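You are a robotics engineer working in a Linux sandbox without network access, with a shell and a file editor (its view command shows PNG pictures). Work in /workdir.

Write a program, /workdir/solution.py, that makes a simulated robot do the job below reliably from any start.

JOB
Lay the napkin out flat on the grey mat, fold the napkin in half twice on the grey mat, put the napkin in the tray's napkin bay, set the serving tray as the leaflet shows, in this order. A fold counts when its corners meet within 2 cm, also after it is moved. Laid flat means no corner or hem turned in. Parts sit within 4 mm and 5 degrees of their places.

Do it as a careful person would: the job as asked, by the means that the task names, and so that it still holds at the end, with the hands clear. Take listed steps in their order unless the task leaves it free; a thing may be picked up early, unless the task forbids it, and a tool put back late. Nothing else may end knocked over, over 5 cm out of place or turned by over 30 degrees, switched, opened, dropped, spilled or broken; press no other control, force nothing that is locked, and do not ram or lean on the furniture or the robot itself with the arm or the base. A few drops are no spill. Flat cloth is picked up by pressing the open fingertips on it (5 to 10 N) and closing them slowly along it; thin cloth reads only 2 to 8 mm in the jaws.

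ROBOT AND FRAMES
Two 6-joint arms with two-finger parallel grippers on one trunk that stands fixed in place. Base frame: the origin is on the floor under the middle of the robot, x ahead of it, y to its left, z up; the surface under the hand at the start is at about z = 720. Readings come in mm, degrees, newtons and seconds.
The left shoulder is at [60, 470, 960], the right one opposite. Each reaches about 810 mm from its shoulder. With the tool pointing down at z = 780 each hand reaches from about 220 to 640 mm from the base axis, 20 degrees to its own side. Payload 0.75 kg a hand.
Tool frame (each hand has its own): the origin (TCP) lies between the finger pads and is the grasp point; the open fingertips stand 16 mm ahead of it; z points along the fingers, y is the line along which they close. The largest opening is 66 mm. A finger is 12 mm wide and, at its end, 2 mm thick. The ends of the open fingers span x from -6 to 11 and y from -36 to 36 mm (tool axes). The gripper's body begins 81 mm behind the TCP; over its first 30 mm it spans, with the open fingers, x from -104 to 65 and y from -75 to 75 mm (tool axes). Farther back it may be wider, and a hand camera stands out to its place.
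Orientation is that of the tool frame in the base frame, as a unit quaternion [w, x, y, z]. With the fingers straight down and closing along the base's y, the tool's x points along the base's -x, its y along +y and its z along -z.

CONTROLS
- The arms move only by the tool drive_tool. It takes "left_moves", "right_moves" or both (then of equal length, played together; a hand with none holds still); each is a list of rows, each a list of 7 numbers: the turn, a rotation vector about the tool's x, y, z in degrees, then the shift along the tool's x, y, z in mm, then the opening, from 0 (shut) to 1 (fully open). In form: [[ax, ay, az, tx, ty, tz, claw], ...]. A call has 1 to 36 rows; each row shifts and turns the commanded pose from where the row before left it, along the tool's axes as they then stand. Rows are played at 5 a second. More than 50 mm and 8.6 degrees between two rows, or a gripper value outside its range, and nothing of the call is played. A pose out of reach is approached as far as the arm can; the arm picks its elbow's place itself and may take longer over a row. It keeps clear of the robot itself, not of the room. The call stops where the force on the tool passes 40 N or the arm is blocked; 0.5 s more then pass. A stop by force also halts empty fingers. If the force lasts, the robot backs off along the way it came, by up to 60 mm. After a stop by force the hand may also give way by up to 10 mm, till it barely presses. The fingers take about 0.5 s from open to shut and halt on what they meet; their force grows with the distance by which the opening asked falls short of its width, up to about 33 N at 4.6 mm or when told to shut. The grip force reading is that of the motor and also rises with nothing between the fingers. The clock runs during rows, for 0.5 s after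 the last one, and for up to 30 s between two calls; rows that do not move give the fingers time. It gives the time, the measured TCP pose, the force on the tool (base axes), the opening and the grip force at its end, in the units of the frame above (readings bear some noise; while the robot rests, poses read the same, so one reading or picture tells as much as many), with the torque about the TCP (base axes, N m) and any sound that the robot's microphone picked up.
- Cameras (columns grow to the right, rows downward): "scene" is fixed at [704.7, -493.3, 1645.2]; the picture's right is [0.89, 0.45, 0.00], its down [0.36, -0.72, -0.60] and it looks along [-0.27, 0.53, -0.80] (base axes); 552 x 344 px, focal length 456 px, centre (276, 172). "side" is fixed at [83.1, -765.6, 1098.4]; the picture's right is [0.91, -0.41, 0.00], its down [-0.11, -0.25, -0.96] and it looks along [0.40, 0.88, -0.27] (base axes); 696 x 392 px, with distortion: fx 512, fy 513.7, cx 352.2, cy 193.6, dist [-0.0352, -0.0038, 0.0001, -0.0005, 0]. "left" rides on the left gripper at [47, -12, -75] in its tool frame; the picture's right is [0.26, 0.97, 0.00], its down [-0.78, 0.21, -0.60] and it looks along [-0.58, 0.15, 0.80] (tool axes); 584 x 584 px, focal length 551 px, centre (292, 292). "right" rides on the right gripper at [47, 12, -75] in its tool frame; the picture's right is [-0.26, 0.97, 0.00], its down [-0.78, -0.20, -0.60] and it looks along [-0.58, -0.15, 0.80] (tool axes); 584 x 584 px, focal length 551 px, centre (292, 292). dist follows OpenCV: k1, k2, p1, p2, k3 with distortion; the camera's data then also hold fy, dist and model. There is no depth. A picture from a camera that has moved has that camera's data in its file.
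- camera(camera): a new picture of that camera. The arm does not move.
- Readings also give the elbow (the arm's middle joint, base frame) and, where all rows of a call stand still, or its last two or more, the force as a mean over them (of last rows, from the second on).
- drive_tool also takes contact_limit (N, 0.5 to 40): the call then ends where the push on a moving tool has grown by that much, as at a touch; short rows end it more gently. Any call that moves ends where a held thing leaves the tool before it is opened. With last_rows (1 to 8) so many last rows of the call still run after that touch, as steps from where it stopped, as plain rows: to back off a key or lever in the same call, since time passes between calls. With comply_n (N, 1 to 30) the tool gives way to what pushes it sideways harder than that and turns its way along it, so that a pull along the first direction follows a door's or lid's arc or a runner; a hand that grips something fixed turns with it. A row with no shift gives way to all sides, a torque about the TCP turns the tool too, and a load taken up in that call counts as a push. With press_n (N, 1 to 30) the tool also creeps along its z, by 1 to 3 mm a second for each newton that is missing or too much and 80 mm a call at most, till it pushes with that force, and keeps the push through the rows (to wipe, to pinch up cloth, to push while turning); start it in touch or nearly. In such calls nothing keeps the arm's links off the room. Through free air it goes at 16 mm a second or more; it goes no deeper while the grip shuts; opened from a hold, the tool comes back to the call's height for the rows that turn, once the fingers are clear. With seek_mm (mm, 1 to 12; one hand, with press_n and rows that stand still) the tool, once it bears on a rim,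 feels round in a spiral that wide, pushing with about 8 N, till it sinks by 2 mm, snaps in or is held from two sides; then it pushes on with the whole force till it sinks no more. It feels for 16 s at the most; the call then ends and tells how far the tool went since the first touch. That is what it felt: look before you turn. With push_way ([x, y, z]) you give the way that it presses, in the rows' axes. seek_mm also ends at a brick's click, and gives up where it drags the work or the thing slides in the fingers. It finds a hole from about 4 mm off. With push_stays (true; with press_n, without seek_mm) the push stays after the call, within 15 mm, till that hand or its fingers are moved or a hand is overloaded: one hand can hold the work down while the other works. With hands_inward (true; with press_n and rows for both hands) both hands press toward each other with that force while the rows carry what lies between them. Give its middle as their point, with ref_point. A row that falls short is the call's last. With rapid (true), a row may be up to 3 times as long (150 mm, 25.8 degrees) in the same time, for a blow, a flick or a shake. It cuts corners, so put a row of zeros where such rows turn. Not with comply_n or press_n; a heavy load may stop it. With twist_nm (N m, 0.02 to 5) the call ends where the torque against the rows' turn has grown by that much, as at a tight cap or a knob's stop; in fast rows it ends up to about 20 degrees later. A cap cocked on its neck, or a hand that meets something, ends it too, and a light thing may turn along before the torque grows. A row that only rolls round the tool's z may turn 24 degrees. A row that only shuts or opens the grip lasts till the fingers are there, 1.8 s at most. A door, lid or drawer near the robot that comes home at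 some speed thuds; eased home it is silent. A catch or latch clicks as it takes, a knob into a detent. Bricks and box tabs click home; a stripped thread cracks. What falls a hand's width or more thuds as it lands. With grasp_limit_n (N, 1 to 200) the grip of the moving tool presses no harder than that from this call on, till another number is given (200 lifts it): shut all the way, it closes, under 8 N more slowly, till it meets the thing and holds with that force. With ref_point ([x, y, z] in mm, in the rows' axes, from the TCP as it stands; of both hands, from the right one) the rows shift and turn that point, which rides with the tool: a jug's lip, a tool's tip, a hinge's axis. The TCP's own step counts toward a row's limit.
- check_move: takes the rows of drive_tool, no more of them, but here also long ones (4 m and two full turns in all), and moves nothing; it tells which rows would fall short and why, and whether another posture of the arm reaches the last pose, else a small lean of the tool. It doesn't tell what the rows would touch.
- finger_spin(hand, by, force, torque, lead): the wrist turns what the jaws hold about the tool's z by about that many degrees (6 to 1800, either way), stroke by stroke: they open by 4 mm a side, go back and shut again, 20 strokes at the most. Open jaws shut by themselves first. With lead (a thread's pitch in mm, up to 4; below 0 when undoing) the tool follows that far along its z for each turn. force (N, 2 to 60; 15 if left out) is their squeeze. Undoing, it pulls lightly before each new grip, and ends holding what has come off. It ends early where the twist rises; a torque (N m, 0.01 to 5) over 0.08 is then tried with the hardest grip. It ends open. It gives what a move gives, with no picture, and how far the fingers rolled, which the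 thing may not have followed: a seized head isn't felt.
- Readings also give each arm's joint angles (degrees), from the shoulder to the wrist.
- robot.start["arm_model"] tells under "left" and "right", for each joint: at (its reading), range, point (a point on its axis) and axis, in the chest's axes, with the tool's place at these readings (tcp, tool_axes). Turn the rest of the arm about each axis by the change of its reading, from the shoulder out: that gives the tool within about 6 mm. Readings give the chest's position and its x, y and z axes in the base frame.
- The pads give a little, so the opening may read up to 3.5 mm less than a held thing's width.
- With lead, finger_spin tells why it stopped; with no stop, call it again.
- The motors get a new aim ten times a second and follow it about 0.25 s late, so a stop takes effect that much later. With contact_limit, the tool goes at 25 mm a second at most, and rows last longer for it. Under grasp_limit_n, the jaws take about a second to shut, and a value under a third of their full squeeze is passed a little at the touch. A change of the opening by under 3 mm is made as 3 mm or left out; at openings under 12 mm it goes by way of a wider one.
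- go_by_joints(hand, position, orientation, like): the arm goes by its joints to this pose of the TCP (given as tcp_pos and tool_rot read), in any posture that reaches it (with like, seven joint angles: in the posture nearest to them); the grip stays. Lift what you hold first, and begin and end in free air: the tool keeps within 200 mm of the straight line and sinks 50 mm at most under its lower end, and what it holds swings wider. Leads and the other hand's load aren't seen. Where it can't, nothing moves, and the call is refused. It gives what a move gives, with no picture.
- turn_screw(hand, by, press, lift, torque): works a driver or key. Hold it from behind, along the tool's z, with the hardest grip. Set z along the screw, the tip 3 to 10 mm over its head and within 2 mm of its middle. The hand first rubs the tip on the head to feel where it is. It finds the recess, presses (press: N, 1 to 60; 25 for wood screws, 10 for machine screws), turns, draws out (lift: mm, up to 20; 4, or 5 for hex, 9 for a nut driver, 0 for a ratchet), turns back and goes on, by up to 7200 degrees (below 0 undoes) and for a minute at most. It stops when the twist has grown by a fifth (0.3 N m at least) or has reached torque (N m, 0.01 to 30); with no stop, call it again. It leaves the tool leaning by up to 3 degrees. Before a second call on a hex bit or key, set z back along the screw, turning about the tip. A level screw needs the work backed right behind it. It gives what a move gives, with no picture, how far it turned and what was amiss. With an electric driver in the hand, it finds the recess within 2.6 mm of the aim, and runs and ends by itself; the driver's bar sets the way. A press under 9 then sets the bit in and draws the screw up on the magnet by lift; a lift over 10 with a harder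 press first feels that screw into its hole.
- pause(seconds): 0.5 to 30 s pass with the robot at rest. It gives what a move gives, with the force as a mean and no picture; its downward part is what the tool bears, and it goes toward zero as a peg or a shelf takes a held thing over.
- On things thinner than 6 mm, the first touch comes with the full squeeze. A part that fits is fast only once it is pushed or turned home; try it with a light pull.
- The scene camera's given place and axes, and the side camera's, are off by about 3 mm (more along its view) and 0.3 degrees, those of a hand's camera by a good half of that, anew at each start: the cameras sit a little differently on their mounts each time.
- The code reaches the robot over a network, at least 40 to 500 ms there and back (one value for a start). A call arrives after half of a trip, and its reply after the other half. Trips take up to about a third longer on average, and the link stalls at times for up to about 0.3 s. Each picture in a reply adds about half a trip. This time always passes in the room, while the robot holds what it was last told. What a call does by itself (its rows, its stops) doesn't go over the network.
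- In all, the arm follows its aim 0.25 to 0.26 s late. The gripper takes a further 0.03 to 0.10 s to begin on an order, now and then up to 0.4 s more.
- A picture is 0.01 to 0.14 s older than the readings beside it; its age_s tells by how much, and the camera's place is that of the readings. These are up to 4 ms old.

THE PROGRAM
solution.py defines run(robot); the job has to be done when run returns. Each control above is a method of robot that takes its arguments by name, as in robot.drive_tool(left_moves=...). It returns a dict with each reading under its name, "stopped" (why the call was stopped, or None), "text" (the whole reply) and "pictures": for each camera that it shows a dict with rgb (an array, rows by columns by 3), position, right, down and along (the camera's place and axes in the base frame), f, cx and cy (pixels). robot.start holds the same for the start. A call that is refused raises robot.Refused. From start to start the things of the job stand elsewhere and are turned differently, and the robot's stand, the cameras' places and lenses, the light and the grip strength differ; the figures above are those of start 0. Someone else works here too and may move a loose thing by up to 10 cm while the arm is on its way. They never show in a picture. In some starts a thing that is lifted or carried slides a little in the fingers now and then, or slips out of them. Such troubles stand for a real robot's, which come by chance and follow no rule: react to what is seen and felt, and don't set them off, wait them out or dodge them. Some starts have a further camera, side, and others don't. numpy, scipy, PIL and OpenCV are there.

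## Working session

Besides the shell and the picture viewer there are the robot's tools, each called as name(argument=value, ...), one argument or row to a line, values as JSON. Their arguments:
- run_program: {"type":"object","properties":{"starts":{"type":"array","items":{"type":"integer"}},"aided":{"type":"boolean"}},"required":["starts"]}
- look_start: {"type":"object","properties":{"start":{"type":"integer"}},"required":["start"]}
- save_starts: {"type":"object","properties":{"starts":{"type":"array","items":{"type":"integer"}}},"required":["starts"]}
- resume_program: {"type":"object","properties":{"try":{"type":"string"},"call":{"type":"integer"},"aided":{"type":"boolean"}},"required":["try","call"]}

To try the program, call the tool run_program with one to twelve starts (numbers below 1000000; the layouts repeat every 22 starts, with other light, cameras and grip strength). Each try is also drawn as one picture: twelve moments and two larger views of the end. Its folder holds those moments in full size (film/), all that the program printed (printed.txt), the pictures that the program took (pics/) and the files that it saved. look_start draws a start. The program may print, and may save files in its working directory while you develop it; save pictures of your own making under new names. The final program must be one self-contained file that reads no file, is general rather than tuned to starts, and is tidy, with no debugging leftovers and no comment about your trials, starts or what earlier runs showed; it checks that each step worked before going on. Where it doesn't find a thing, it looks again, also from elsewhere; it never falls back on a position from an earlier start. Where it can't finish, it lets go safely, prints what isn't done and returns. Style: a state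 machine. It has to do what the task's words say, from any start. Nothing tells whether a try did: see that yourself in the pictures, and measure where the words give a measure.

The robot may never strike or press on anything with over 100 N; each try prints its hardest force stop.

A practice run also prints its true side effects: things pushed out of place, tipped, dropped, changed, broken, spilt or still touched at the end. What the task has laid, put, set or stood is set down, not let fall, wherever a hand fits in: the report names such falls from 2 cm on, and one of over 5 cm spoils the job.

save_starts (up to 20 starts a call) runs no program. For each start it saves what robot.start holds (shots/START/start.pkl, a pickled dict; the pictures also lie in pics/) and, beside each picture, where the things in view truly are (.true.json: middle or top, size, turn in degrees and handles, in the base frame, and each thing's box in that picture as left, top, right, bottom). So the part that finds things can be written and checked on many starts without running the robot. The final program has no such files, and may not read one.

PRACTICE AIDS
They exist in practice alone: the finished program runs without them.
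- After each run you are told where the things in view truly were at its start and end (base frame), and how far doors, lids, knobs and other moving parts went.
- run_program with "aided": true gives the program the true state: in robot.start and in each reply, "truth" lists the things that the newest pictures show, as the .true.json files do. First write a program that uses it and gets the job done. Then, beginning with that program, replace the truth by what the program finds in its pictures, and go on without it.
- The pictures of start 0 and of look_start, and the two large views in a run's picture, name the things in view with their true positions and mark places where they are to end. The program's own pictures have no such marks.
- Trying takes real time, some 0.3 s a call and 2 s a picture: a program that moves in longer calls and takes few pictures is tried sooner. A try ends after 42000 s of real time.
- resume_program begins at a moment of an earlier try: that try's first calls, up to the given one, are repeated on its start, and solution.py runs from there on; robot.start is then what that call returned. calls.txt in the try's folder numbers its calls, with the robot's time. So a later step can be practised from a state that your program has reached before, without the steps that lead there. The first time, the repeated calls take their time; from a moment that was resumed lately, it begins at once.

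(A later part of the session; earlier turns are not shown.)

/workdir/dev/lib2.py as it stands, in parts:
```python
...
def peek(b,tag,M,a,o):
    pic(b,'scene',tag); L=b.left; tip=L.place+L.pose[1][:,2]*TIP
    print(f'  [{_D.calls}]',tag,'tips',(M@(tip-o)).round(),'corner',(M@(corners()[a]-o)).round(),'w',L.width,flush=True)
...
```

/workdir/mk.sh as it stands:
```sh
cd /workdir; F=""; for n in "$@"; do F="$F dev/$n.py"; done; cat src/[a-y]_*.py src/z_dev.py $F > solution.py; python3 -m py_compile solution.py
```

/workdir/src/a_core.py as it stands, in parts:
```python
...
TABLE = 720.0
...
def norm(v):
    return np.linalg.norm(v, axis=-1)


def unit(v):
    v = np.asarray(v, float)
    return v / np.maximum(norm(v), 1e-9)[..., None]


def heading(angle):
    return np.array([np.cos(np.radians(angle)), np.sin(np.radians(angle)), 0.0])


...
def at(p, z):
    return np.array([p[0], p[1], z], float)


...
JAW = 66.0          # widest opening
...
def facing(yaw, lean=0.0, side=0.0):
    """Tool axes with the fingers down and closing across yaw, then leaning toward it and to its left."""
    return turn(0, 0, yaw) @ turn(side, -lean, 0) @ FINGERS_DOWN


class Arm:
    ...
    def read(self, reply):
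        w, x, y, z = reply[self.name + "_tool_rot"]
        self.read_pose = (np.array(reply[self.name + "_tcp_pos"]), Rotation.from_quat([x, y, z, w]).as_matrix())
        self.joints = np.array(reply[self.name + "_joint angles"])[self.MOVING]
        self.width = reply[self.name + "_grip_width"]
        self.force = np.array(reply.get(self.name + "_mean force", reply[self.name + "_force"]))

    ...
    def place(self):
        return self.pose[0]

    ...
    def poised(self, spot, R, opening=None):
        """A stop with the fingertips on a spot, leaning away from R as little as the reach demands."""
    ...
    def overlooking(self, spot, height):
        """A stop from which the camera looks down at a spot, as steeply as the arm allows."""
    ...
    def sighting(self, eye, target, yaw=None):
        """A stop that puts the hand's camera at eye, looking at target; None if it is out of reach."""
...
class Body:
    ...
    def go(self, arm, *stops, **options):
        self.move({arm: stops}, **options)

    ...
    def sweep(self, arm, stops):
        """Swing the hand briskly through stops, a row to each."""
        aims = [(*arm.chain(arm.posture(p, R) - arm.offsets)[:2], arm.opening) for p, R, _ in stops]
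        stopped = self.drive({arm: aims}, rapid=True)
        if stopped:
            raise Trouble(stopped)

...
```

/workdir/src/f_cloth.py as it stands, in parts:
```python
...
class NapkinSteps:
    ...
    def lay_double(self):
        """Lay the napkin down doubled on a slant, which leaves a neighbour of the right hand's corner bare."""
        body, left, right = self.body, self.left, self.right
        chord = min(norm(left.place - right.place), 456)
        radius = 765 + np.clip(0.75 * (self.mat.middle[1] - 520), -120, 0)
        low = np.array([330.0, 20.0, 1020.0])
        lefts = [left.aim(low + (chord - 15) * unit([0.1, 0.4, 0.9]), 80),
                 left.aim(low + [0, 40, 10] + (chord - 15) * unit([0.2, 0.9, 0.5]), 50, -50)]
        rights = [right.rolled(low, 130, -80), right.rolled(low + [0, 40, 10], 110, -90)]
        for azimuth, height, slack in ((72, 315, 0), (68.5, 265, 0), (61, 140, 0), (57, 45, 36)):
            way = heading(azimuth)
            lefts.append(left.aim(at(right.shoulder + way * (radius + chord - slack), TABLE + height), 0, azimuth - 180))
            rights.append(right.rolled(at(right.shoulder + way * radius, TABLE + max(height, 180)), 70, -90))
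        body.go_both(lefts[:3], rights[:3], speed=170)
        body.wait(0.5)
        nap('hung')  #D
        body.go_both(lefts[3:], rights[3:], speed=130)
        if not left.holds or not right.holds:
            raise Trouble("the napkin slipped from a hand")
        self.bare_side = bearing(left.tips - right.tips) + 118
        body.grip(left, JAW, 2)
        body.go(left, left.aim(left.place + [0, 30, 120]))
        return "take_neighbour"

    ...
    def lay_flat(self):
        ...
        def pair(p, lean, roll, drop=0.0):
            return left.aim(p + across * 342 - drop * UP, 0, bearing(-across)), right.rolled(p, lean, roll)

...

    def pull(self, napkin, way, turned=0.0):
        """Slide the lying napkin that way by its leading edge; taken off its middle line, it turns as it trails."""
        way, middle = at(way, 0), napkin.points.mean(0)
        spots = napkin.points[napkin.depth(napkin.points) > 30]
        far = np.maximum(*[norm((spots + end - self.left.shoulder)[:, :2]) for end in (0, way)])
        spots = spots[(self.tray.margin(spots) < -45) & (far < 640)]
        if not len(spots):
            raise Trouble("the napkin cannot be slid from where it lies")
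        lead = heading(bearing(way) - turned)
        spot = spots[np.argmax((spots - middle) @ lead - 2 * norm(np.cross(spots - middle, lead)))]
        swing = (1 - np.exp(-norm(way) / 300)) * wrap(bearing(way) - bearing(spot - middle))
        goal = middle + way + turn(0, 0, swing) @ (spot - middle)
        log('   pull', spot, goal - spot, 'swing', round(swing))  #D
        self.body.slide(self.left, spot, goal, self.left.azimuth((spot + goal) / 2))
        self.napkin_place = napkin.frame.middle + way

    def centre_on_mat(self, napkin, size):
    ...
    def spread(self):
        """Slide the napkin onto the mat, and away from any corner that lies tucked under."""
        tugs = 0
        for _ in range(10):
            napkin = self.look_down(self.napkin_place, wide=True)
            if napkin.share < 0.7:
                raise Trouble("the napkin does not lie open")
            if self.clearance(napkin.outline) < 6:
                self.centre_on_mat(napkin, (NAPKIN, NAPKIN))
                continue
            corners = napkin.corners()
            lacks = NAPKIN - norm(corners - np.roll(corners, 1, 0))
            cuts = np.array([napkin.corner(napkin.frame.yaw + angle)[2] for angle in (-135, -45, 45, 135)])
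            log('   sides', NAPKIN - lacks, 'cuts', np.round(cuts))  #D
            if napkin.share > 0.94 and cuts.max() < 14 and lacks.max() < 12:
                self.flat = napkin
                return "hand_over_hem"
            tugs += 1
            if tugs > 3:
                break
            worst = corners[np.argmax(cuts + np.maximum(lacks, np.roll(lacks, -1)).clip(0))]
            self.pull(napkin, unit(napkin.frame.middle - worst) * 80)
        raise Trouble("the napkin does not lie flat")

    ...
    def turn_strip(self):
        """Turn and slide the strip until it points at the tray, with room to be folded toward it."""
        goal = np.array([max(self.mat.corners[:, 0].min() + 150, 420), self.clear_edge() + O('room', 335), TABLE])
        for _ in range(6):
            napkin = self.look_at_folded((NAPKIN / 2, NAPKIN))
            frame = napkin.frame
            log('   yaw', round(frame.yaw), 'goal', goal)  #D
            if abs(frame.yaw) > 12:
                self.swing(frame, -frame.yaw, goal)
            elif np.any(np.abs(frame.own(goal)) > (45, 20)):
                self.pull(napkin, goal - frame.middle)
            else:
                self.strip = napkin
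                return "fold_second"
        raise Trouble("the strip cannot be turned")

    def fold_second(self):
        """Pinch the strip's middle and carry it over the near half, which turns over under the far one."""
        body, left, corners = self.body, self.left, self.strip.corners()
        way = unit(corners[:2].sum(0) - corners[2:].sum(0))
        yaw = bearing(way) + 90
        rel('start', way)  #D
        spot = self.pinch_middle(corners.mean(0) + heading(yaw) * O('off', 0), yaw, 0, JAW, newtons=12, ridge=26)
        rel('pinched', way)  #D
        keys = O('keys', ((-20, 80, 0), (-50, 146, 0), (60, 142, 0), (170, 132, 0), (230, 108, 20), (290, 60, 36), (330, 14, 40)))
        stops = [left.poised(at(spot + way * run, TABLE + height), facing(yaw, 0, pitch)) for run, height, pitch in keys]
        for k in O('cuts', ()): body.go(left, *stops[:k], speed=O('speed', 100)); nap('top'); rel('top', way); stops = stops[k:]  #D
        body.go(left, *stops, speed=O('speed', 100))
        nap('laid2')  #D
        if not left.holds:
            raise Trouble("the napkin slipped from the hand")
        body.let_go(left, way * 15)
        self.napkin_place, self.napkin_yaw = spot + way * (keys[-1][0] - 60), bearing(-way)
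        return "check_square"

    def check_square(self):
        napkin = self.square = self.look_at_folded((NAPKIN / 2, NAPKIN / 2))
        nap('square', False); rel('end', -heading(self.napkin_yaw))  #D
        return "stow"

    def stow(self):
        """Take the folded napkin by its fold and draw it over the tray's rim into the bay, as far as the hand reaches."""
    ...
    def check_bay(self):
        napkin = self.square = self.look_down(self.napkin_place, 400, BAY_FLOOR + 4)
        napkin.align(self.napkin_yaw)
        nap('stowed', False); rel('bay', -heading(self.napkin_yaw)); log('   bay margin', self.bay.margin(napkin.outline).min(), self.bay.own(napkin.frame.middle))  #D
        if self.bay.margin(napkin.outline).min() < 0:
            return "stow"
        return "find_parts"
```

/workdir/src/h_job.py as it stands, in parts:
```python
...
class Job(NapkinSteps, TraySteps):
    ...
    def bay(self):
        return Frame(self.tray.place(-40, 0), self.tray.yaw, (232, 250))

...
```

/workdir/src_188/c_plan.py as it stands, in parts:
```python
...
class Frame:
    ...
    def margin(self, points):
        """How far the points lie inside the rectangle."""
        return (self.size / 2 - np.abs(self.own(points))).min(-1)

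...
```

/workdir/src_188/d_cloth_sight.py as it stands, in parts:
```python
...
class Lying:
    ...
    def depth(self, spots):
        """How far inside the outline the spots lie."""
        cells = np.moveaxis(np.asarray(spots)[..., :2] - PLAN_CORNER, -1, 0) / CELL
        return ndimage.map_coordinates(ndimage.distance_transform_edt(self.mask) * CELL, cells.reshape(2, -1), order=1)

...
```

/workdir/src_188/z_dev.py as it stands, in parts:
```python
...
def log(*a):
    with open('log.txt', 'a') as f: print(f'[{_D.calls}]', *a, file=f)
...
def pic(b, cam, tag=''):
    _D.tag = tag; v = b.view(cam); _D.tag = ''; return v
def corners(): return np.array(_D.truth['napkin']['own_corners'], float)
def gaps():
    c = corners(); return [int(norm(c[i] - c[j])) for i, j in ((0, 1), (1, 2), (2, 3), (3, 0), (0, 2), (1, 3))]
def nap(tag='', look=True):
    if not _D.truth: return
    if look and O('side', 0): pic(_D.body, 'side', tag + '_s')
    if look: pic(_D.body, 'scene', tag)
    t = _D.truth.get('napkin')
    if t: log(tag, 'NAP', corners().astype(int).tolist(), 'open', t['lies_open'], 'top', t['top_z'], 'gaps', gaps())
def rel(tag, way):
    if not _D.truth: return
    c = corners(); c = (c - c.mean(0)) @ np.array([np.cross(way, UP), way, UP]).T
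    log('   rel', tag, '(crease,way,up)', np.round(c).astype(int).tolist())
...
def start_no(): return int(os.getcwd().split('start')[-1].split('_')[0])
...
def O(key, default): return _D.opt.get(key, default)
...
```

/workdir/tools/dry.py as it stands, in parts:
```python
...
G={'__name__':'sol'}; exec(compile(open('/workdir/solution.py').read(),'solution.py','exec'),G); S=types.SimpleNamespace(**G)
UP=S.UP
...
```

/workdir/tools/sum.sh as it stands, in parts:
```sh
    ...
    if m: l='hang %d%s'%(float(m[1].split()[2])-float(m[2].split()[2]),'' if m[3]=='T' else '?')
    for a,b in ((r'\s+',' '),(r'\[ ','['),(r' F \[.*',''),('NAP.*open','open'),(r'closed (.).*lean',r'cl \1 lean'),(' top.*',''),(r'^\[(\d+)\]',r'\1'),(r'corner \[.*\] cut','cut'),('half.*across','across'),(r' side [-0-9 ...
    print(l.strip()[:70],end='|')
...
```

View /workdir/view/m.png

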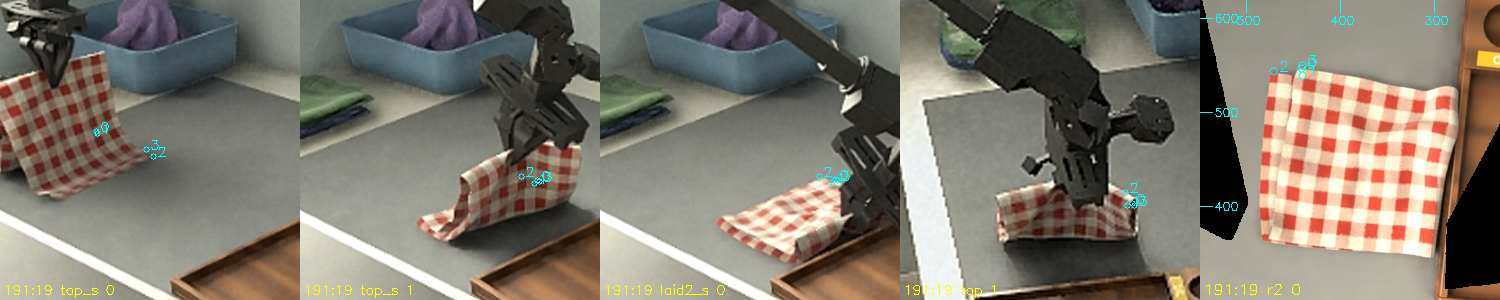

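```bash
cd /workdir; cat > tools/shear.py <<'E'
import re,glob,sys,numpy as np,ast
lo=int(sys.argv[1]); tags=sys.argv[2].split(',')
for f in sorted(glob.glob('/workdir/runs/*/log.txt')):
    if int(f.split('/')[3][:3])<lo: continue
    out=[];state='';seen=set()
    for l in open(f):
        m=re.match(r'\[\d+\] == (\w+)',l)
        if m: state=m[1]; seen=set()
        m=re.match(r'\[\d+\]\s+(\w*) NAP (\[\[.*\]\]) open',l)
        if m and f'{state}:{m[1]}' in tags and (m[1] not in seen or state=='spread'):
            seen.add(m[1]); c=np.array(ast.literal_eval(m[2]),float); d=lambda i,j:np.linalg.norm(c[i]-c[j])
            k=1/2**.5 if min(d(0,1),d(1,2))>250 else .5
            out.append(f'{state[:6]}:{m[1][:4]} {k*(d(0,2)-d(1,3)):.0f}')
    if out: print(f.split('/')[3],' '.join(out)[:230])
E
python3 tools/shear.py 104 lay_flat:curtain,spread:seen,fold_first:hang,fold_first:laid,settle_strip:seen,settle_strip:strip | grep -E "fold_f|lay_fl" | tail -50
```

```text
104_start0 lay_fl:curt -37 spread:seen -35 spread:seen -39 spread:seen -34 spread:seen -34 spread:seen -32
105_start17 lay_fl:curt -83 spread:seen -77
106_start3 lay_fl:curt -146 spread:seen -120
108_start1 lay_fl:curt -12 spread:seen -4 spread:seen -45 spread:seen -30 spread:seen -32 spread:seen -3
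108_start10 lay_fl:curt -10 spread:seen -11 spread:seen -42 spread:seen -31 spread:seen -21
108_start15 lay_fl:curt -34 spread:seen 2 spread:seen 43 lay_fl:curt -11 spread:seen -21 spread:seen -30 spread:seen -31
108_start17 lay_fl:curt -262 spread:seen -262
108_start18 lay_fl:curt -67 spread:seen -2 spread:seen 30 spread:seen 38 spread:seen 42 spread:seen 38
108_start3 lay_fl:curt 179 spread:seen 286
108_start5 lay_fl:curt -257 spread:seen -281
109_start1 lay_fl:curt 24 spread:seen 16 spread:seen 11
109_start10 lay_fl:curt 33 spread:seen 16 spread:seen 9
109_start12 lay_fl:curt 38 spread:seen 52 spread:seen 32
109_start15 lay_fl:curt 214
109_start17 lay_fl:curt 36 spread:seen 21 spread:seen 13
109_start18 lay_fl:curt 24 spread:seen 51 spread:seen 18 spread:seen 7
109_start3 lay_fl:curt 27 spread:seen 25 spread:seen 22
110_start14 lay_fl:curt 46 spread:seen 15 spread:seen 14 spread:seen 11 spread:seen 10 settle:seen 71
110_start19 lay_fl:curt 36 spread:seen 4 spread:seen 15 settle:seen 21
110_start2 lay_fl:curt 41 spread:seen 42 spread:seen 48 spread:seen 24 spread:seen 18 settle:seen 8
110_start4 lay_fl:curt 41 spread:seen 57 spread:seen 56 spread:seen 18 spread:seen 28 spread:seen 21 spread:seen 25
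110_start5 lay_fl:curt 40 spread:seen 16 spread:seen 9 spread:seen 7 spread:seen 94 spread:seen 13 spread:seen -4 spread:seen 11 spread:seen 5 spread:seen 16 spread:seen 15 spread:seen 17 lay_fl:curt 45
110_start6 lay_fl:curt 29 spread:seen 24 spread:seen 14 spread:seen 12 spread:seen 11 settle:seen 5
159_start6 fold_f:hang 8 fold_f:laid 5 settle:seen 6 settle:stri 8
160_start14 fold_f:hang 43 fold_f:laid 40 settle:seen 40
161_start19 fold_f:hang 10 fold_f:laid 11 settle:seen 11 settle:stri 12
```

```bash
cd /workdir; for r in 109_start1 109_start10 109_start18 110_start14 110_start19 110_start2 110_start6 108_start1; do echo $r; awk '/== spread/{s=1} /== (hand_over|lift|recover)/{s=0} s&&/seen NAP/{sub(/.*open/,"");printf "%s |", $0} s&&/ pull /{sub(/.*\] \[/,"[");printf " P%s", $0}' runs/$r/log.txt | sed 's/  */ /g; s/gaps //g; s/ swing -*[0-9]*//g; s/\.[0-9]* / /g'| cut -c1-400; echo; done
```

```text
109_start1
 0 top 747 | P[-14 99 0 ] 0 top 734 |

109_start10
 0 top 745 | P[-34 288 0 ] 0 top 735 |

109_start18
 0 top 756 | P[-43 261 0 ] 0 top 733 | P[-42 29 0 ] 0 top 727 |

110_start14
 0 top 748 | P[ 22 147 0 ] 0 top 729 | P[-12 17 0 ] 0 top 729 | P[-9 10 0 ] 0 top 729 |

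110_start19
 0 top 763 | P[ 16 236 0 ] 0 top 731 |

110_start2
 0 top 749 | P[ -4 122 0 ] 0 top 743 | P[ 44 -66 0 ] 0 top 742 | P[-73 55 0 ] 0 top 742 |

110_start6
 0 top 749 | P[15 65 0 ] 0 top 731 | P[-8 21 0 ] 0 top 730 | P[-12 14 0 ] 0 top 729 |

108_start1
 0 top 752 | P[-22 98 0 ] 0 top 742 | P[29 -5 0 ] 0 top 741 | P[ 6 29 0 ] 0 top 741 | P[29 -6 0 ] 0 top 730 |
```

```bash
cd /workdir; for r in 109_start1 109_start10 109_start18 110_start14 110_start19 110_start2 110_start6 108_start1; do echo -n "$r "; awk '/== spread/{s=1} /== (hand_over|lift|recover)/{s=0} s&&/seen NAP/' runs/$r/log.txt | python3 -c "
import sys,re,numpy as np
for l in list(sys.stdin)[-3:]:
    c=np.array(eval(re.search(r'\[\[.*\]\]',l)[0])); print([int(np.linalg.norm(c[i]-c[j])) for i,j in((0,1),(1,2),(2,3),(3,0),(0,2),(1,3))],end=' ')
print()"; done; python3 tools/st.py "[('110:19','spread',-1),('110:6','spread',-1),('109:18','spread',-1)]" 480 "(230,750,200,720)" 3
```

```text
109_start1 [351, 361, 369, 369, 524, 501] [357, 364, 368, 374, 525, 510] 
109_start10 [357, 355, 364, 359, 519, 496] [359, 360, 367, 368, 521, 508] 
109_start18 [309, 353, 357, 352, 519, 447] [358, 361, 360, 374, 526, 501] [368, 371, 367, 371, 527, 518] 
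110_start14 [364, 360, 364, 371, 526, 506] [367, 364, 364, 369, 525, 510] [371, 362, 367, 370, 527, 513] 
110_start19 [348, 360, 338, 366, 502, 497] [359, 367, 365, 373, 529, 507] 
110_start2 [355, 325, 356, 364, 527, 459] [370, 365, 350, 364, 529, 495] [373, 367, 357, 363, 529, 503] 
110_start6 [371, 363, 357, 366, 525, 506] [370, 365, 362, 361, 524, 507] [371, 365, 366, 363, 526, 510] 
108_start1 [359, 372, 370, 321, 480, 523] [364, 369, 370, 320, 480, 525] [363, 371, 370, 371, 519, 524] 
```

View /workdir/view/m.png

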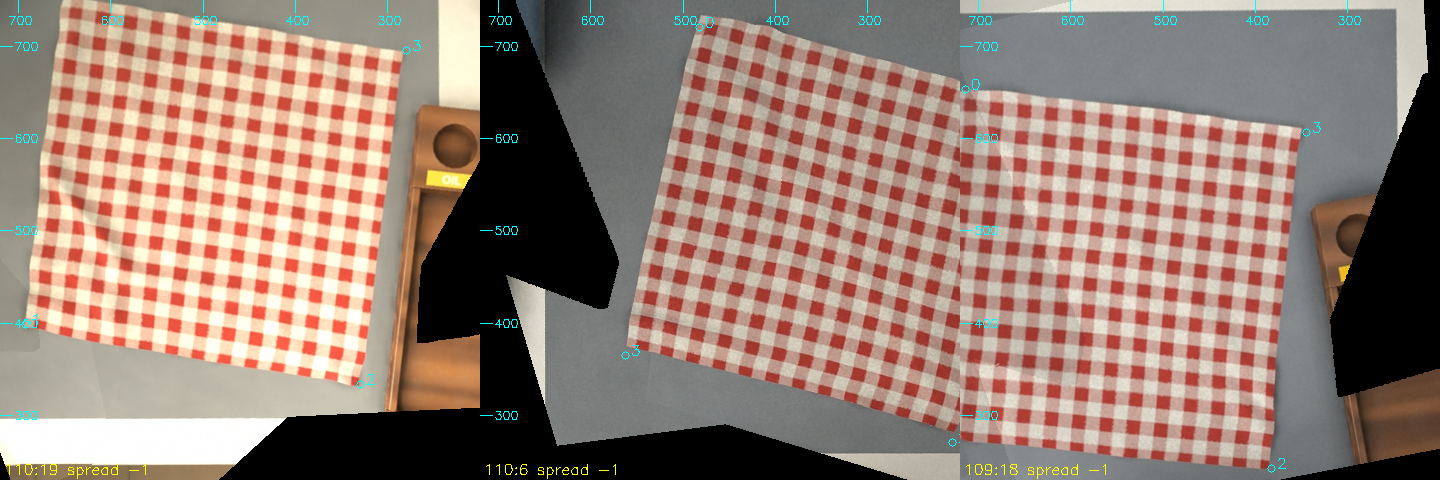

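```bash
cd /workdir; for f in $(grep -l pinched3 runs/*/log.txt); do echo $f; grep -B4 -A12 pinched3 $f | grep -E "NAP|pinch " | sed 's/NAP.*open/ /; s/  */ /g' | cut -c1-90; done
```

```text
runs/124_start6/log.txt
[240] square 0.27 top 740.0 gaps [33, 18, 26, 5, 23, 33]
[246] pinch [391.6 154.2 723.2] tips [ 0.7 -0.2 -0.2] w 2.5 F [-0.3 1.4 9.1]
[247] pinched3 0.24 top 745.0 gaps [31, 17, 26, 3, 23, 32]
[249] over 0.22 top 805.0 gaps [24, 17, 23, 4, 23, 26]
[251] in 0.23 top 763.0 gaps [22, 15, 20, 5, 22, 24]
[257] seen 0.25 top 755.0 gaps [21, 15, 18, 4, 20, 22]
[257] stowed 0.25 top 755.0 gaps [21, 15, 18, 4, 20, 22]
runs/153_start6/log.txt
[262] seen 0.26 top 759.0 gaps [43, 51, 75, 8, 83, 37]
[268] pinch [455.4 450. 724. ] tips [ 0.2 -0.8 0. ] w 2.7 F [-0.4 0.3 9.1]
[270] pinched3 0.23 top 758.0 gaps [49, 55, 96, 8, 103, 42]
[273] top3 0.1 top 932.0 gaps [95, 35, 129, 15, 127, 97]
[276] laid3 0.19 top 761.0 gaps [12, 20, 11, 11, 22, 14]
[280] seen 0.2 top 762.0 gaps [12, 19, 11, 11, 21, 14]
runs/177_start19/log.txt
[223] square 0.23 top 764.0 gaps [19, 19, 41, 45, 5, 32]
[230] pinch [445. 295. 725.5] tips [ 1.8 -7.1 0.1] w 10.3 F [-4.7 0.3 7.2]
[232] pinched3 0.22 top 753.0 gaps [10, 18, 41, 34, 8, 29]
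[235] in 0.25 top 768.0 gaps [4, 30, 34, 16, 30, 14]
[241] seen 0.26 top 757.0 gaps [3, 30, 34, 16, 29, 14]
[241] stowed 0.26 top 757.0 gaps [3, 30, 34, 16, 29, 14]
```

```bash
cd /workdir; python3 - <<'E'
s=open('src/f_cloth.py').read()
def rep(a,b):
    global s
    assert s.count(a)==1,(a,s.count(a)); s=s.replace(a,b)
rep('''    def pull(self, napkin, way, turned=0.0):
        """Slide the lying napkin that way by its leading edge; taken off its middle line, it turns as it trails."""
        way, middle = at(way, 0), napkin.points.mean(0)
        spots = napkin.points[napkin.depth(napkin.points) > 30]
''','''    def pull(self, napkin, way, turned=0.0, moved=0.0):
        """Slide the lying napkin that way by its leading edge; taken off its middle line, it turns as it trails."""
        way, middle = at(way, 0), napkin.points.mean(0) + moved
        spots = napkin.points[napkin.depth(napkin.points) > 30] + moved
''')
rep("spots = spots[(self.tray.margin(spots) < -45) & (far < 640)]","spots = spots[(self.tray.margin(spots) < -45) & (self.tray.margin(spots + way) < -45) & (far < 640)\n                      & (spots[:, 0] + min(way[0], 0) > 235)]")
rep("self.napkin_place = napkin.frame.middle + way\n","self.napkin_place = napkin.frame.middle + moved + way\n")
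rep('''        tugs = 0
        for _ in range(10):''','''        tugs = stretches = 0
        for _ in range(12):''')
rep('''            if napkin.share > 0.94 and cuts.max() < 14 and lacks.max() < 12:
                self.flat = napkin
                return "hand_over_hem"
''','''            short, long = sorted(corners[2:] - corners[:2], key=norm)
            log('   diagonals', norm(short), norm(long))  #D
            if cuts.max() < 14 and norm(long) - norm(short) > 8 and stretches < 2:
                # Ripples shorten one diagonal; they are drawn out from both of its ends.
                stretches, way = stretches + 1, unit(short) * 50
                self.pull(napkin, way)
                self.pull(napkin, -way, moved=way)
                continue
            if napkin.share > 0.94 and cuts.max() < 14 and lacks.max() < 12:
                self.flat = napkin
                return "hand_over_hem"
''')
rep("O('room', 335)","285")
a=s.index("        keys = O('keys', ((-20, 80, 0)"); b=s.index("        nap('laid2')")
s=s[:a]+'''
        def stops(*keys):
            return [left.poised(at(spot + way * run, TABLE + height), facing(yaw, 0, pitch)) for run, height, pitch in keys]

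        top = O('top', (130, 140, 150))[start_no() % 3]
        body.go(left, *stops((-40, 80, 0), (-140, top, 0)), speed=100)
        nap('top'); rel('top', way); log('   tips', left.tips - spot, top)  #D
        body.sweep(left, stops((0, top, 0), (120, top - 15, 10), (180, 85, 25)))
        nap('swept'); rel('swept', way)  #D
        body.go(left, *stops((215, 45, 38), (235, 14, 40)), speed=100)
'''+s[b:]
rep("spot + way * (keys[-1][0] - 60)","spot + way * 175")
rep('''rel('end', -heading(self.napkin_yaw))  #D
''','''rel('end', -heading(self.napkin_yaw)); peek(self, napkin.frame)  #D
        if max(gaps()) > 26: return "lift_napkin"  #D
''')
rep('''            return "stow"
        return "find_parts"''','''            return "stow"
        if O('loop', 0): return "lift_napkin"  #D
        return "find_parts"''')
rep('''        if self.bay.margin(napkin.outline).min() < 0:
''','''        if self.bay.margin(napkin.outline).min() < 0 and not O('loop', 0):
''')
rep("(chord - 15) * unit([0.1","(chord - 15) * unit([0.1")
rep("((72, 315, 0), (68.5, 265, 0), (61, 140, 0), (57, 45, 36))","((72, 315, 8), (68.5, 265, 8), (61, 140, 8), (57, 45, 36))")
rep("across * 342","across * 335")
open('src/f_cloth.py','w').write(s)
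z=open('src/z_dev.py').read()
z+='''def peek(job, frame):
    c = frame.place(frame.size[0] / 2 - 10, 10 - frame.size[1] / 2); left = job.left
    try:
        job.body.go(left, left.overlooking(c, 190), speed=230); pic(job.body, left, 'close!')
        for a, e in ((0, 35), (20, 35), (40, 35), (20, 45), (50, 45)):
            stop = left.sighting(c + 200 * (heading(frame.yaw + a) * np.cos(np.radians(e)) + UP * np.sin(np.radians(e))), c)
            if stop and stop[0][2] > TABLE + 35: job.body.go(left, (stop[0] + 60 * UP, stop[1], JAW), stop, speed=230); pic(job.body, left, 'low!'); job.body.go(left, (stop[0] + 90 * UP, None, JAW)); break
    except Trouble as t: log('   peek', t)
'''
open('src/z_dev.py','w').write(z)
E
grep -n "def nearest_arm" src/*.py; sh mk.sh main; echo '{"all":{"troubles":30,"real":2700,"loop":1,"side":0},"queue":[]}' > plan.json; cat tools/dry.py | head -30
```

```text
src/g_parts.py:64:    def nearest_arm(self, spot):
"""dry.py [starts] : run the states on a kinematic dummy with ideal sight; prints troubles and rows out of reach"""
import sys,os,tempfile,runpy,json;sys.path.insert(0,'/workdir/tools')
from geo import *
d=tempfile.mkdtemp(suffix='_start0'); os.chdir(d)
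G={'__name__':'sol'}; exec(compile(open('/workdir/solution.py').read(),'solution.py','exec'),G); S=types.SimpleNamespace(**G)
UP=S.UP
class Fake:
    class Refused(Exception): pass
    def __init__(s,no):
        s.start=dict(load(no)); s.st={k:v for k,v in s.start.items() if k not in('pictures','text','arm_model')}
        s.arms={n:S.Arm(n,s.start) for n in('left','right')}; s.pose={n:a.read_pose for n,a in s.arms.items()}; s.said=set(); s.near=1e9; s.track=[]
    def say(s,*a):
        if (S._D.state,a[0],a[1]) not in s.said: s.said.add((S._D.state,a[0],a[1])); print('   ',S._D.state,*a)
    def rep(s): return dict(s.st,stopped=None,text='')
    def drive_tool(s,**kw):
        n_=len(kw.get('left_moves',kw.get('right_moves')))
        for k in range(n_):
          for n,a in s.arms.items():
            if n+'_moves' not in kw: continue
            r=kw[n+'_moves'][k]; P,R=s.pose[n]; q=np.array(s.st[n+'_joint angles'])[a.MOVING]
            if np.linalg.norm(r[:3])>8.6 or np.linalg.norm(r[3:6])>50: s.say('long row',n,r)
            P=P+R@r[3:6]; R=R@S.turn(r[:3]); s.st[n+'_grip_width']=max(r[6]*66,1.2)
            if not a.reaches(P,R,0): s.say('unreachable',n,P,a.solve(P,R))
            q2=a.solve(P,R,q)
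            if q2 is not None:
                if abs(q2-q).max()>30: s.say('jump',n,q,q2)
                q=q2
            s.pose[n]=(P,R); x,y,z,w=Rot.from_matrix(R).as_quat()
            s.st.update({n+'_tcp_pos':P,n+'_tool_rot':[w,x,y,z],n+'_joint angles':np.insert(q,2,0)})
          B={n:s.balls(n) for n in s.arms}; g=(np.linalg.norm(B['left'][:,None,:3]-B['right'][None,:,:3],axis=-1)-B['left'][:,None,3]-B['right'][None,:,3]).min()
```

```bash
cd /workdir; sed -n 30,90p tools/dry.py | cut -c1-260
```

```text
          B={n:s.balls(n) for n in s.arms}; g=(np.linalg.norm(B['left'][:,None,:3]-B['right'][None,:,:3],axis=-1)-B['left'][:,None,3]-B['right'][None,:,3]).min()
          if g<10: s.say('arms near','',round(g),s.pose['left'][0],s.pose['right'][0])
          for n in B:
              low=(B[n][2:,2]-B[n][2:,3]).min()
              if low<742: s.say('body low',n,round(low),s.pose[n][0])
          s.track.append((S._D.state,B))
        s.st['time']+=0.5+0.2*n_
        return s.rep()
    def balls(s,n):
        a=s.arms[n]; P,R=s.pose[n]; q=np.array(s.st[n+'_joint angles'])[a.MOVING]; pl=a.chain(q)[3]
        H=np.array([[0,0,8,8],[0,0,-40,26],[-30,0,-96,44],[0,0,-96,38],[0,0,-150,35],[0,0,-200,35],[0,60,-96,20],[0,-60,-96,20],[55,-12*a.side,-85,28]],float)
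        return np.array([[*(P+R@h[:3]),h[3]] for h in H]+[[*(pl[2]+(pl[3]-pl[2])*t),35] for t in np.linspace(0,1,7)])
    def pause(s,seconds): s.st['time']+=seconds; return s.rep()
    def camera(s,camera): return dict(pictures={camera:s.start['pictures']['left']},text='')
rng=np.random.default_rng(int(os.environ.get('SEED',0)))
def lying(frame):
    def mosaic(views,images,points):
        u=frame.own(points); m=frame.margin(points)>0
        return np.where(m,0.03+0.1*((np.sin(u[...,0]/S.CHECK*2*np.pi)>0)*1.0+(np.sin(u[...,1]/S.CHECK*2*np.pi)>0)),0).astype(np.float32)
    G['mosaic']=mosaic
class Hang:
    def __init__(s,views,grip):
        s.tip=grip+[*rng.uniform(-55,55,2),-(Hang.L.pop(0) if Hang.L else 490)]; s.sure=True; s.h=S.heading(rng.uniform(0,180))
    def section(s,h): return s.tip+UP*h,s.h*h
G['Hanging']=Hang; G['save_state']=lambda *a:None; G['pickle']=types.SimpleNamespace(dump=lambda *a:None,load=pickle.load)
J=S.Job; look=J.look_down
def look_down(self,spot,*a,**k):
    st=S._D.state; N=S.NAPKIN; F=S.Frame; j=rng.uniform(-10,10,3)*[1,1,0]; y=rng.uniform(-4,4)
    if st=='lift_napkin': f=F(self.napkin_place,0,(160,160))
    elif st=='take_neighbour':
        c=S.at(self.right.tips,720)+S.heading(rng.uniform(105,125))*rng.uniform(180,310); w=S.bearing(self.right.tips-c); f=F(c+S.heading(w+45)*140,w,(198,198))
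    elif st=='spread':
        self.n=getattr(self,'n',0)+1; f=F(self.napkin_place+j,(-17 if self.n==1 else -7)+y,(N,N))
    elif st=='fold_first': f=F(S.at(self.right.tips,720)+self.crease*(N/2-20),S.bearing(self.crease)-90,(N,N))
    elif st=='settle_strip':
        self.m=getattr(self,'m',0)+1; f=F(self.napkin_place+j,self.napkin_yaw+y*(self.m>1),(N/2,N))
    elif st=='turn_strip': f=F(self.napkin_place+j,self.napkin_yaw+y,(N/2,N))
    elif st=='fold_second': f=F(S.at(self.right.tips,720)+self.crease*40,S.bearing(self.crease),(N/2,N))
    else: f=F(self.napkin_place+j,self.napkin_yaw+y,(N/2,N/2))
    lying(f); return look(self,spot,*a,**k)
J.look_down=look_down
if __name__=='__main__':
  for no in eval(sys.argv[1]):
    Hang.L=[300,300] if no%2 else []; T=truth(no); r=Fake(no); S._D.opt={'troubles':0,**(json.loads(sys.argv[2]) if len(sys.argv)>2 else {})}; job=J(S.dev_body(r)); S._D.begun=0; print('start',no)
    t=T['serving tray']; job.tray=S.Frame(t['centre'],t['yaw']+90,S.TRAY_SIZE); job.mat=S.Frame(T['grey mat'].get('top') or T['grey mat']['centre'],0,S.MAT_SIZE); job.napkin_place=job.tray.place(-30,0)
    job.run(S._D.opt.get('begin','lift_napkin')); print('    time',round(r.st['time']))
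```

```bash
cd /workdir; python3 - <<'E'
s=open('tools/dry.py').read()
s=s.replace("if np.linalg.norm(r[:3])>8.6 or np.linalg.norm(r[3:6])>50:","if max(np.linalg.norm(r[:3])/8.6,np.linalg.norm(r[3:6])/50)>(3 if kw.get('rapid') else 1):")
s=s.replace("elif st=='fold_first': f","elif st=='pinch_hem': f")
s=s.replace("G['Hanging']=Hang;","G['Hanging']=Hang; G['gaps']=lambda:[0];")
open('tools/dry.py','w').write(s)
E
time python3 tools/dry.py "[0,3,10,17,12,8]" '{"until":"find_parts"}' 2>&1 | cut -c1-170 | tail -40
```

```text
start 0
    lift_napkin unreachable left [269.8  67.8 736.1] [ 59.4  40.6  95.   10.   44.2 -75.4]
    fold_first body low right 742 [368.5 173.2 777.8]
    fold_second jump left [-16.5  13.2 111.9   0.   54.9 -16.9] [  8.3  13.4 116.  -12.5  52.7  15.7]
    time 311
start 3
    fold_first body low right 742 [368.5 173.5 777.9]
    fold_second jump left [33.2 35.8 77.9 -8.  73.  43. ] [ 41.9  58.1  44.7 -16.2  96.2  49.8]
    time 348
start 10
    fold_first body low right 742 [368.5 173.5 777.8]
    fold_second jump left [-25.   17.6 105.1   0.   57.3 -26.1] [ -1.8  13.4 115.9 -12.9  50.9   5.3]
    time 301
start 17
    fold_first body low right 742 [368.5 173.4 777.8]
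    time 347
start 12
    fold_first body low right 742 [368.5 173.4 777.9]
    time 294
start 8
    fold_first body low right 742 [368.5 173.4 777.8]
    fold_second jump left [-22.1  17.5 105.2  -0.   57.3 -19.6] [  1.1  16.  111.8 -12.5  53.5  11.2]
    time 295
real	0m25.519s
user	0m28.031s
sys	0m0.571s
```

run_program(
  starts=[0,1,2,3,4,5,6,8,10,12,17,19],
  aided=true,
)

```text
start 0: the program ran to its end; ended at 773 s after 415 calls; force stops 0; side effects: table napkin is still touched; picture: runs/192_start0/film.png
truly, at the start (base frame, mm): napkin middle [333.0, 119.0, 747.0], its own corners [[267.0, 235.0, 727.0], [263.0, 62.0, 727.0], [325.0, 111.0, 797.0], [442.0, 194.0, 727.0]], 21% lying open; grey mat top [468.0, 520.0, 720.0], turned -90.0 degrees; serving tray middle [363.0, 120.0, 730.0], turned -102.0 degrees; oil cruet middle [547.0, -129.0, 767.0], turned -163.0 degrees; yellow stopper middle [545.0, -200.0, 733.0], turned -137.0 degrees; salt pot middle [290.0, -90.0, 743.0], turned 93.0 degrees; blue lid middle [442.0, -228.0, 732.0], turned -61.0 degrees; oregano pot middle [417.0, -126.0, 743.0], turned -5.0 degrees; green lid middle [299.0, -188.0, 732.0], turned -81.0 degrees; pepper pot middle [219.0, -120.0, 743.0], turned 157.0 degrees; black lid middle [228.0, -198.0, 732.0], turned -110.0 degrees; caper jar middle [393.0, -375.0, 753.0], turned -90.0 degrees; olive oil tin middle [262.0, -375.0, 740.0], turned 0.0 degrees; sea salt box middle [483.0, -370.0, 740.0], turned -86.0 degrees; tray leaflet middle [732.0, -8.0, 853.0], turned -90.0 degrees
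truly, at the end (base frame, mm): napkin middle [408.0, 485.0, 722.0], its own corners [[443.0, 283.0, 721.0], [532.0, 638.0, 721.0], [546.0, 638.0, 721.0], [447.0, 284.0, 721.0]], 50% lying open; grey mat top [468.0, 520.0, 720.0], turned -90.0 degrees; tray's napkin bay top [324.0, 128.0, 726.0], turned -102.0 degrees; serving tray middle [363.0, 120.0, 730.0], turned -102.0 degrees; oil cruet middle [547.0, -129.0, 767.0], turned -163.0 degrees; yellow stopper middle [545.0, -200.0, 733.0], turned -137.0 degrees; salt pot middle [290.0, -90.0, 743.0], turned 93.0 degrees; blue lid middle [442.0, -228.0, 732.0], turned -61.0 degrees; oregano pot middle [417.0, -126.0, 743.0], turned -5.0 degrees; green lid middle [299.0, -188.0, 732.0], turned -81.0 degrees; pepper pot middle [219.0, -120.0, 743.0], turned 157.0 degrees; black lid middle [228.0, -198.0, 732.0], turned -110.0 degrees; folded t-shirt middle [371.0, 949.0, 751.0], turned -89.0 degrees; olive oil tin middle [262.0, -375.0, 740.0], turned 0.0 degrees; folded t-shirt middle [368.0, 952.0, 730.0], turned -91.0 degrees; caper jar middle [393.0, -375.0, 753.0], turned -90.0 degrees
truly, parts that move: brown carton left bottom flap turns from 90 (shut) to 0 (open) degrees: 0 at the start, 0 to 0 on the way, 0 at the end; brown carton left wall turns from 90 (shut) to 0 (open) degrees: 2 at the start, 2 to 2 on the way, 2 at the end; brown carton left top flap turns from 90 (shut) to 0 (open) degrees: 0 at the start, 0 to 0 on the way, 0 at the end
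settle_strip: the fold is not straight
{arm: self.route(arm, *way) for arm, way in stops.items()}, **options)
  File "solution.py", line 455, in follow
    return self.drive(aims, **options)
           ~~~~~~~~~~^^^^^^^^^^^^^^^^^
  File "solution.py", line 417, in drive
    reply = self.take(self.robot.drive_tool(**moves, **options))
                      ~~~~~~~~~~~~~~~~~~~~~^^^^^^^^^^^^^^^^^^^^
  File "solution.py", line 2020, in call
    if time.time() - _D.t0 > O('real', 2400): raise SystemError('out of real time')
                                              ^^^^^^^^^^^^^^^^^^^^^^^^^^^^^^^^^^^^^
SystemError: out of real time

start 1: the program ran to its end; ended at 832 s after 407 calls; force stops 0; side effects: table napkin is still touched; picture: runs/192_start1/film.png
truly, at the start (base frame, mm): napkin middle [408.0, -7.0, 747.0], its own corners [[329.0, 100.0, 727.0], [344.0, -72.0, 727.0], [401.0, -16.0, 797.0], [508.0, 79.0, 727.0]], 21% lying open; grey mat top [518.0, 370.0, 720.0], turned -90.0 degrees; serving tray middle [437.0, -3.0, 730.0], turned -96.0 degrees; oil cruet middle [522.0, -203.0, 767.0], turned -63.0 degrees; yellow stopper middle [449.0, -365.0, 733.0], turned 148.0 degrees; salt pot middle [429.0, -223.0, 743.0], turned -86.0 degrees; blue lid middle [502.0, -304.0, 732.0], turned -116.0 degrees; oregano pot middle [615.0, -254.0, 743.0], turned 167.0 degrees; green lid middle [365.0, -326.0, 732.0], turned -75.0 degrees; pepper pot middle [268.0, -273.0, 743.0], turned -67.0 degrees; black lid middle [283.0, -357.0, 732.0], turned -69.0 degrees; caper jar middle [443.0, -525.0, 753.0], turned -90.0 degrees
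truly, at the end (base frame, mm): napkin middle [456.0, 368.0, 722.0], its own corners [[599.0, 513.0, 727.0], [485.0, 161.0, 721.0], [483.0, 163.0, 722.0], [580.0, 517.0, 733.0]], 50% lying open; grey mat top [518.0, 370.0, 720.0], turned -90.0 degrees; tray's napkin bay top [398.0, 1.0, 726.0], turned -96.0 degrees; serving tray middle [437.0, -3.0, 730.0], turned -96.0 degrees; oil cruet middle [522.0, -203.0, 767.0], turned -63.0 degrees; yellow stopper middle [449.0, -365.0, 733.0], turned 148.0 degrees; salt pot middle [429.0, -223.0, 743.0], turned -86.0 degrees; blue lid middle [502.0, -304.0, 732.0], turned -116.0 degrees; oregano pot middle [615.0, -254.0, 743.0], turned 167.0 degrees; green lid middle [365.0, -326.0, 732.0], turned -75.0 degrees; pepper pot middle [268.0, -273.0, 743.0], turned -67.0 degrees; black lid middle [283.0, -357.0, 732.0], turned -69.0 degrees; folded t-shirt middle [421.0, 799.0, 751.0], turned -89.0 degrees; folded t-shirt middle [418.0, 803.0, 730.0], turned -91.0 degrees; laundry tub middle [753.0, 800.0, 762.0], turned -90.0 degrees; purple t-shirt middle [762.0, 810.0, 759.0], its own corners (two of the hem, then the upper outer ends) [[681.0, 815.0, 726.0], [757.0, 833.0, 725.0], [778.0, 712.0, 725.0], [701.0, 883.0, 727.0]], the middle of its top edge [854.0, 757.0, 726.0], 17% lying open
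truly, parts that move: brown carton left bottom flap turns from 90 (shut) to 0 (open) degrees: 0 at the start, 0 to 0 on the way, 0 at the end; brown carton left wall turns from 90 (shut) to 0 (open) degrees: 2 at the start, 2 to 2 on the way, 2 at the end
take_neighbour: no neighbouring corner lies bare
spread: the napkin does not lie flat
{arm: self.route(arm, *way) for arm, way in stops.items()}, **options)
  File "solution.py", line 455, in follow
    return self.drive(aims, **options)
           ~~~~~~~~~~^^^^^^^^^^^^^^^^^
  File "solution.py", line 417, in drive
    reply = self.take(self.robot.drive_tool(**moves, **options))
                      ~~~~~~~~~~~~~~~~~~~~~^^^^^^^^^^^^^^^^^^^^
  File "solution.py", line 2020, in call
    if time.time() - _D.t0 > O('real', 2400): raise SystemError('out of real time')
                                              ^^^^^^^^^^^^^^^^^^^^^^^^^^^^^^^^^^^^^
SystemError: out of real time

start 2: the program ran to its end; ended at 746 s after 467 calls; force stops 0; side effects: table napkin is still touched; picture: runs/192_start2/film.png
truly, at the start (base frame, mm): napkin middle [377.0, 9.0, 747.0], its own corners [[279.0, 99.0, 727.0], [327.0, -67.0, 727.0], [372.0, -1.0, 797.0], [459.0, 113.0, 727.0]], 21% lying open; grey mat top [518.0, 370.0, 720.0], turned -90.0 degrees; tray's napkin bay top [365.0, 15.0, 726.0], turned -85.0 degrees; serving tray middle [405.0, 19.0, 730.0], turned -85.0 degrees; oil cruet middle [614.0, -340.0, 767.0], turned 10.0 degrees; yellow stopper middle [484.0, -372.0, 733.0], turned -84.0 degrees; salt pot middle [437.0, -308.0, 743.0], turned -108.0 degrees; blue lid middle [602.0, -227.0, 732.0], turned 139.0 degrees; oregano pot middle [411.0, -233.0, 743.0], turned -101.0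 degrees; green lid middle [367.0, -326.0, 732.0], turned -93.0 degrees; pepper pot middle [277.0, -239.0, 743.0], turned -108.0 degrees; black lid middle [281.0, -336.0, 732.0], turned 110.0 degrees; caper jar middle [443.0, -525.0, 753.0], turned -90.0 degrees; olive oil tin middle [312.0, -525.0, 740.0], turned 0.0 degrees; sea salt box middle [533.0, -520.0, 740.0], turned -86.0 degrees
truly, at the end (base frame, mm): napkin middle [317.0, 107.0, 1300.0], its own corners [[339.0, 71.0, 1104.0], [393.0, 150.0, 1380.0], [385.0, 147.0, 1359.0], [326.0, 58.0, 1107.0]], 9% lying open; grey mat top [518.0, 370.0, 720.0], turned -90.0 degrees; tray's napkin bay top [365.0, 15.0, 726.0], turned -85.0 degrees; serving tray middle [405.0, 18.0, 730.0], turned -85.0 degrees; oil cruet middle [614.0, -340.0, 767.0], turned 10.0 degrees; yellow stopper middle [484.0, -372.0, 733.0], turned -84.0 degrees; salt pot middle [437.0, -308.0, 743.0], turned -108.0 degrees; blue lid middle [602.0, -227.0, 732.0], turned 139.0 degrees; oregano pot middle [411.0, -233.0, 743.0], turned -101.0 degrees; green lid middle [367.0, -326.0, 732.0], turned -93.0 degrees; pepper pot middle [277.0, -239.0, 743.0], turned -108.0 degrees; black lid middle [281.0, -336.0, 732.0], turned 110.0 degrees
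truly, parts that move: brown carton left bottom flap turns from 90 (shut) to 0 (open) degrees: 0 at the start, 0 to 0 on the way, 0 at the end
turn_strip: the fold is not straight
ss_tip
    hanging = self.look_round(taker, holder.place, 1110, 340)
  File "solution.py", line 1108, in look_round
    views.append(self.body.view(arm))
                 ~~~~~~~~~~~~~~^^^^^
  File "solution.py", line 404, in view
    return View(name, self.robot.camera(camera=name)["pictures"][name], arm)
                      ~~~~~~~~~~~~~~~~~^^^^^^^^^^^^^
  File "solution.py", line 2020, in call
    if time.time() - _D.t0 > O('real', 2400): raise SystemError('out of real time')
                                              ^^^^^^^^^^^^^^^^^^^^^^^^^^^^^^^^^^^^^
SystemError: out of real time

start 3: the program ran to its end; ended at 729 s after 407 calls; force stops 0; side effects: table napkin is still touched; picture: runs/192_start3/film.png
truly, at the start (base frame, mm): napkin middle [459.0, -83.0, 747.0], its own corners [[380.0, 24.0, 727.0], [396.0, -148.0, 727.0], [452.0, -93.0, 797.0], [559.0, 3.0, 727.0]], 21% lying open; grey mat top [568.0, 320.0, 720.0], turned -90.0 degrees; tray's napkin bay top [449.0, -75.0, 726.0], turned -96.0 degrees; serving tray middle [489.0, -79.0, 730.0], turned -96.0 degrees; oil cruet middle [654.0, -321.0, 767.0], turned 137.0 degrees; yellow stopper middle [579.0, -370.0, 733.0], turned 22.0 degrees; salt pot middle [600.0, -454.0, 743.0], turned -26.0 degrees; blue lid middle [311.0, -444.0, 732.0], turned -86.0 degrees; oregano pot middle [478.0, -413.0, 743.0], turned -38.0 degrees; green lid middle [394.0, -305.0, 732.0], turned 136.0 degrees; pepper pot middle [315.0, -332.0, 743.0], turned -85.0 degrees; black lid middle [547.0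, -304.0, 732.0], turned 19.0 degrees; olive oil tin middle [362.0, -575.0, 740.0], turned 0.0 degrees; caper jar middle [493.0, -575.0, 753.0], turned -90.0 degrees; sea salt box middle [583.0, -570.0, 740.0], turned -86.0 degrees
truly, at the end (base frame, mm): napkin middle [354.0, 28.0, 1240.0], its own corners [[365.0, 77.0, 991.0], [395.0, 74.0, 1174.0], [337.0, 51.0, 1514.0], [367.0, 83.0, 1180.0]], 6% lying open; grey mat top [568.0, 320.0, 720.0], turned -90.0 degrees; tray's napkin bay top [449.0, -75.0, 726.0], turned -96.0 degrees; serving tray middle [489.0, -79.0, 730.0], turned -96.0 degrees; oil cruet middle [654.0, -321.0, 767.0], turned 137.0 degrees; yellow stopper middle [579.0, -370.0, 733.0], turned 22.0 degrees; salt pot middle [600.0, -454.0, 743.0], turned -26.0 degrees; blue lid middle [311.0, -444.0, 732.0], turned -86.0 degrees; oregano pot middle [478.0, -413.0, 743.0], turned -38.0 degrees; green lid middle [394.0, -305.0, 732.0], turned 136.0 degrees; pepper pot middle [315.0, -332.0, 743.0], turned -85.0 degrees; black lid middle [547.0, -304.0, 732.0], turned 19.0 degrees
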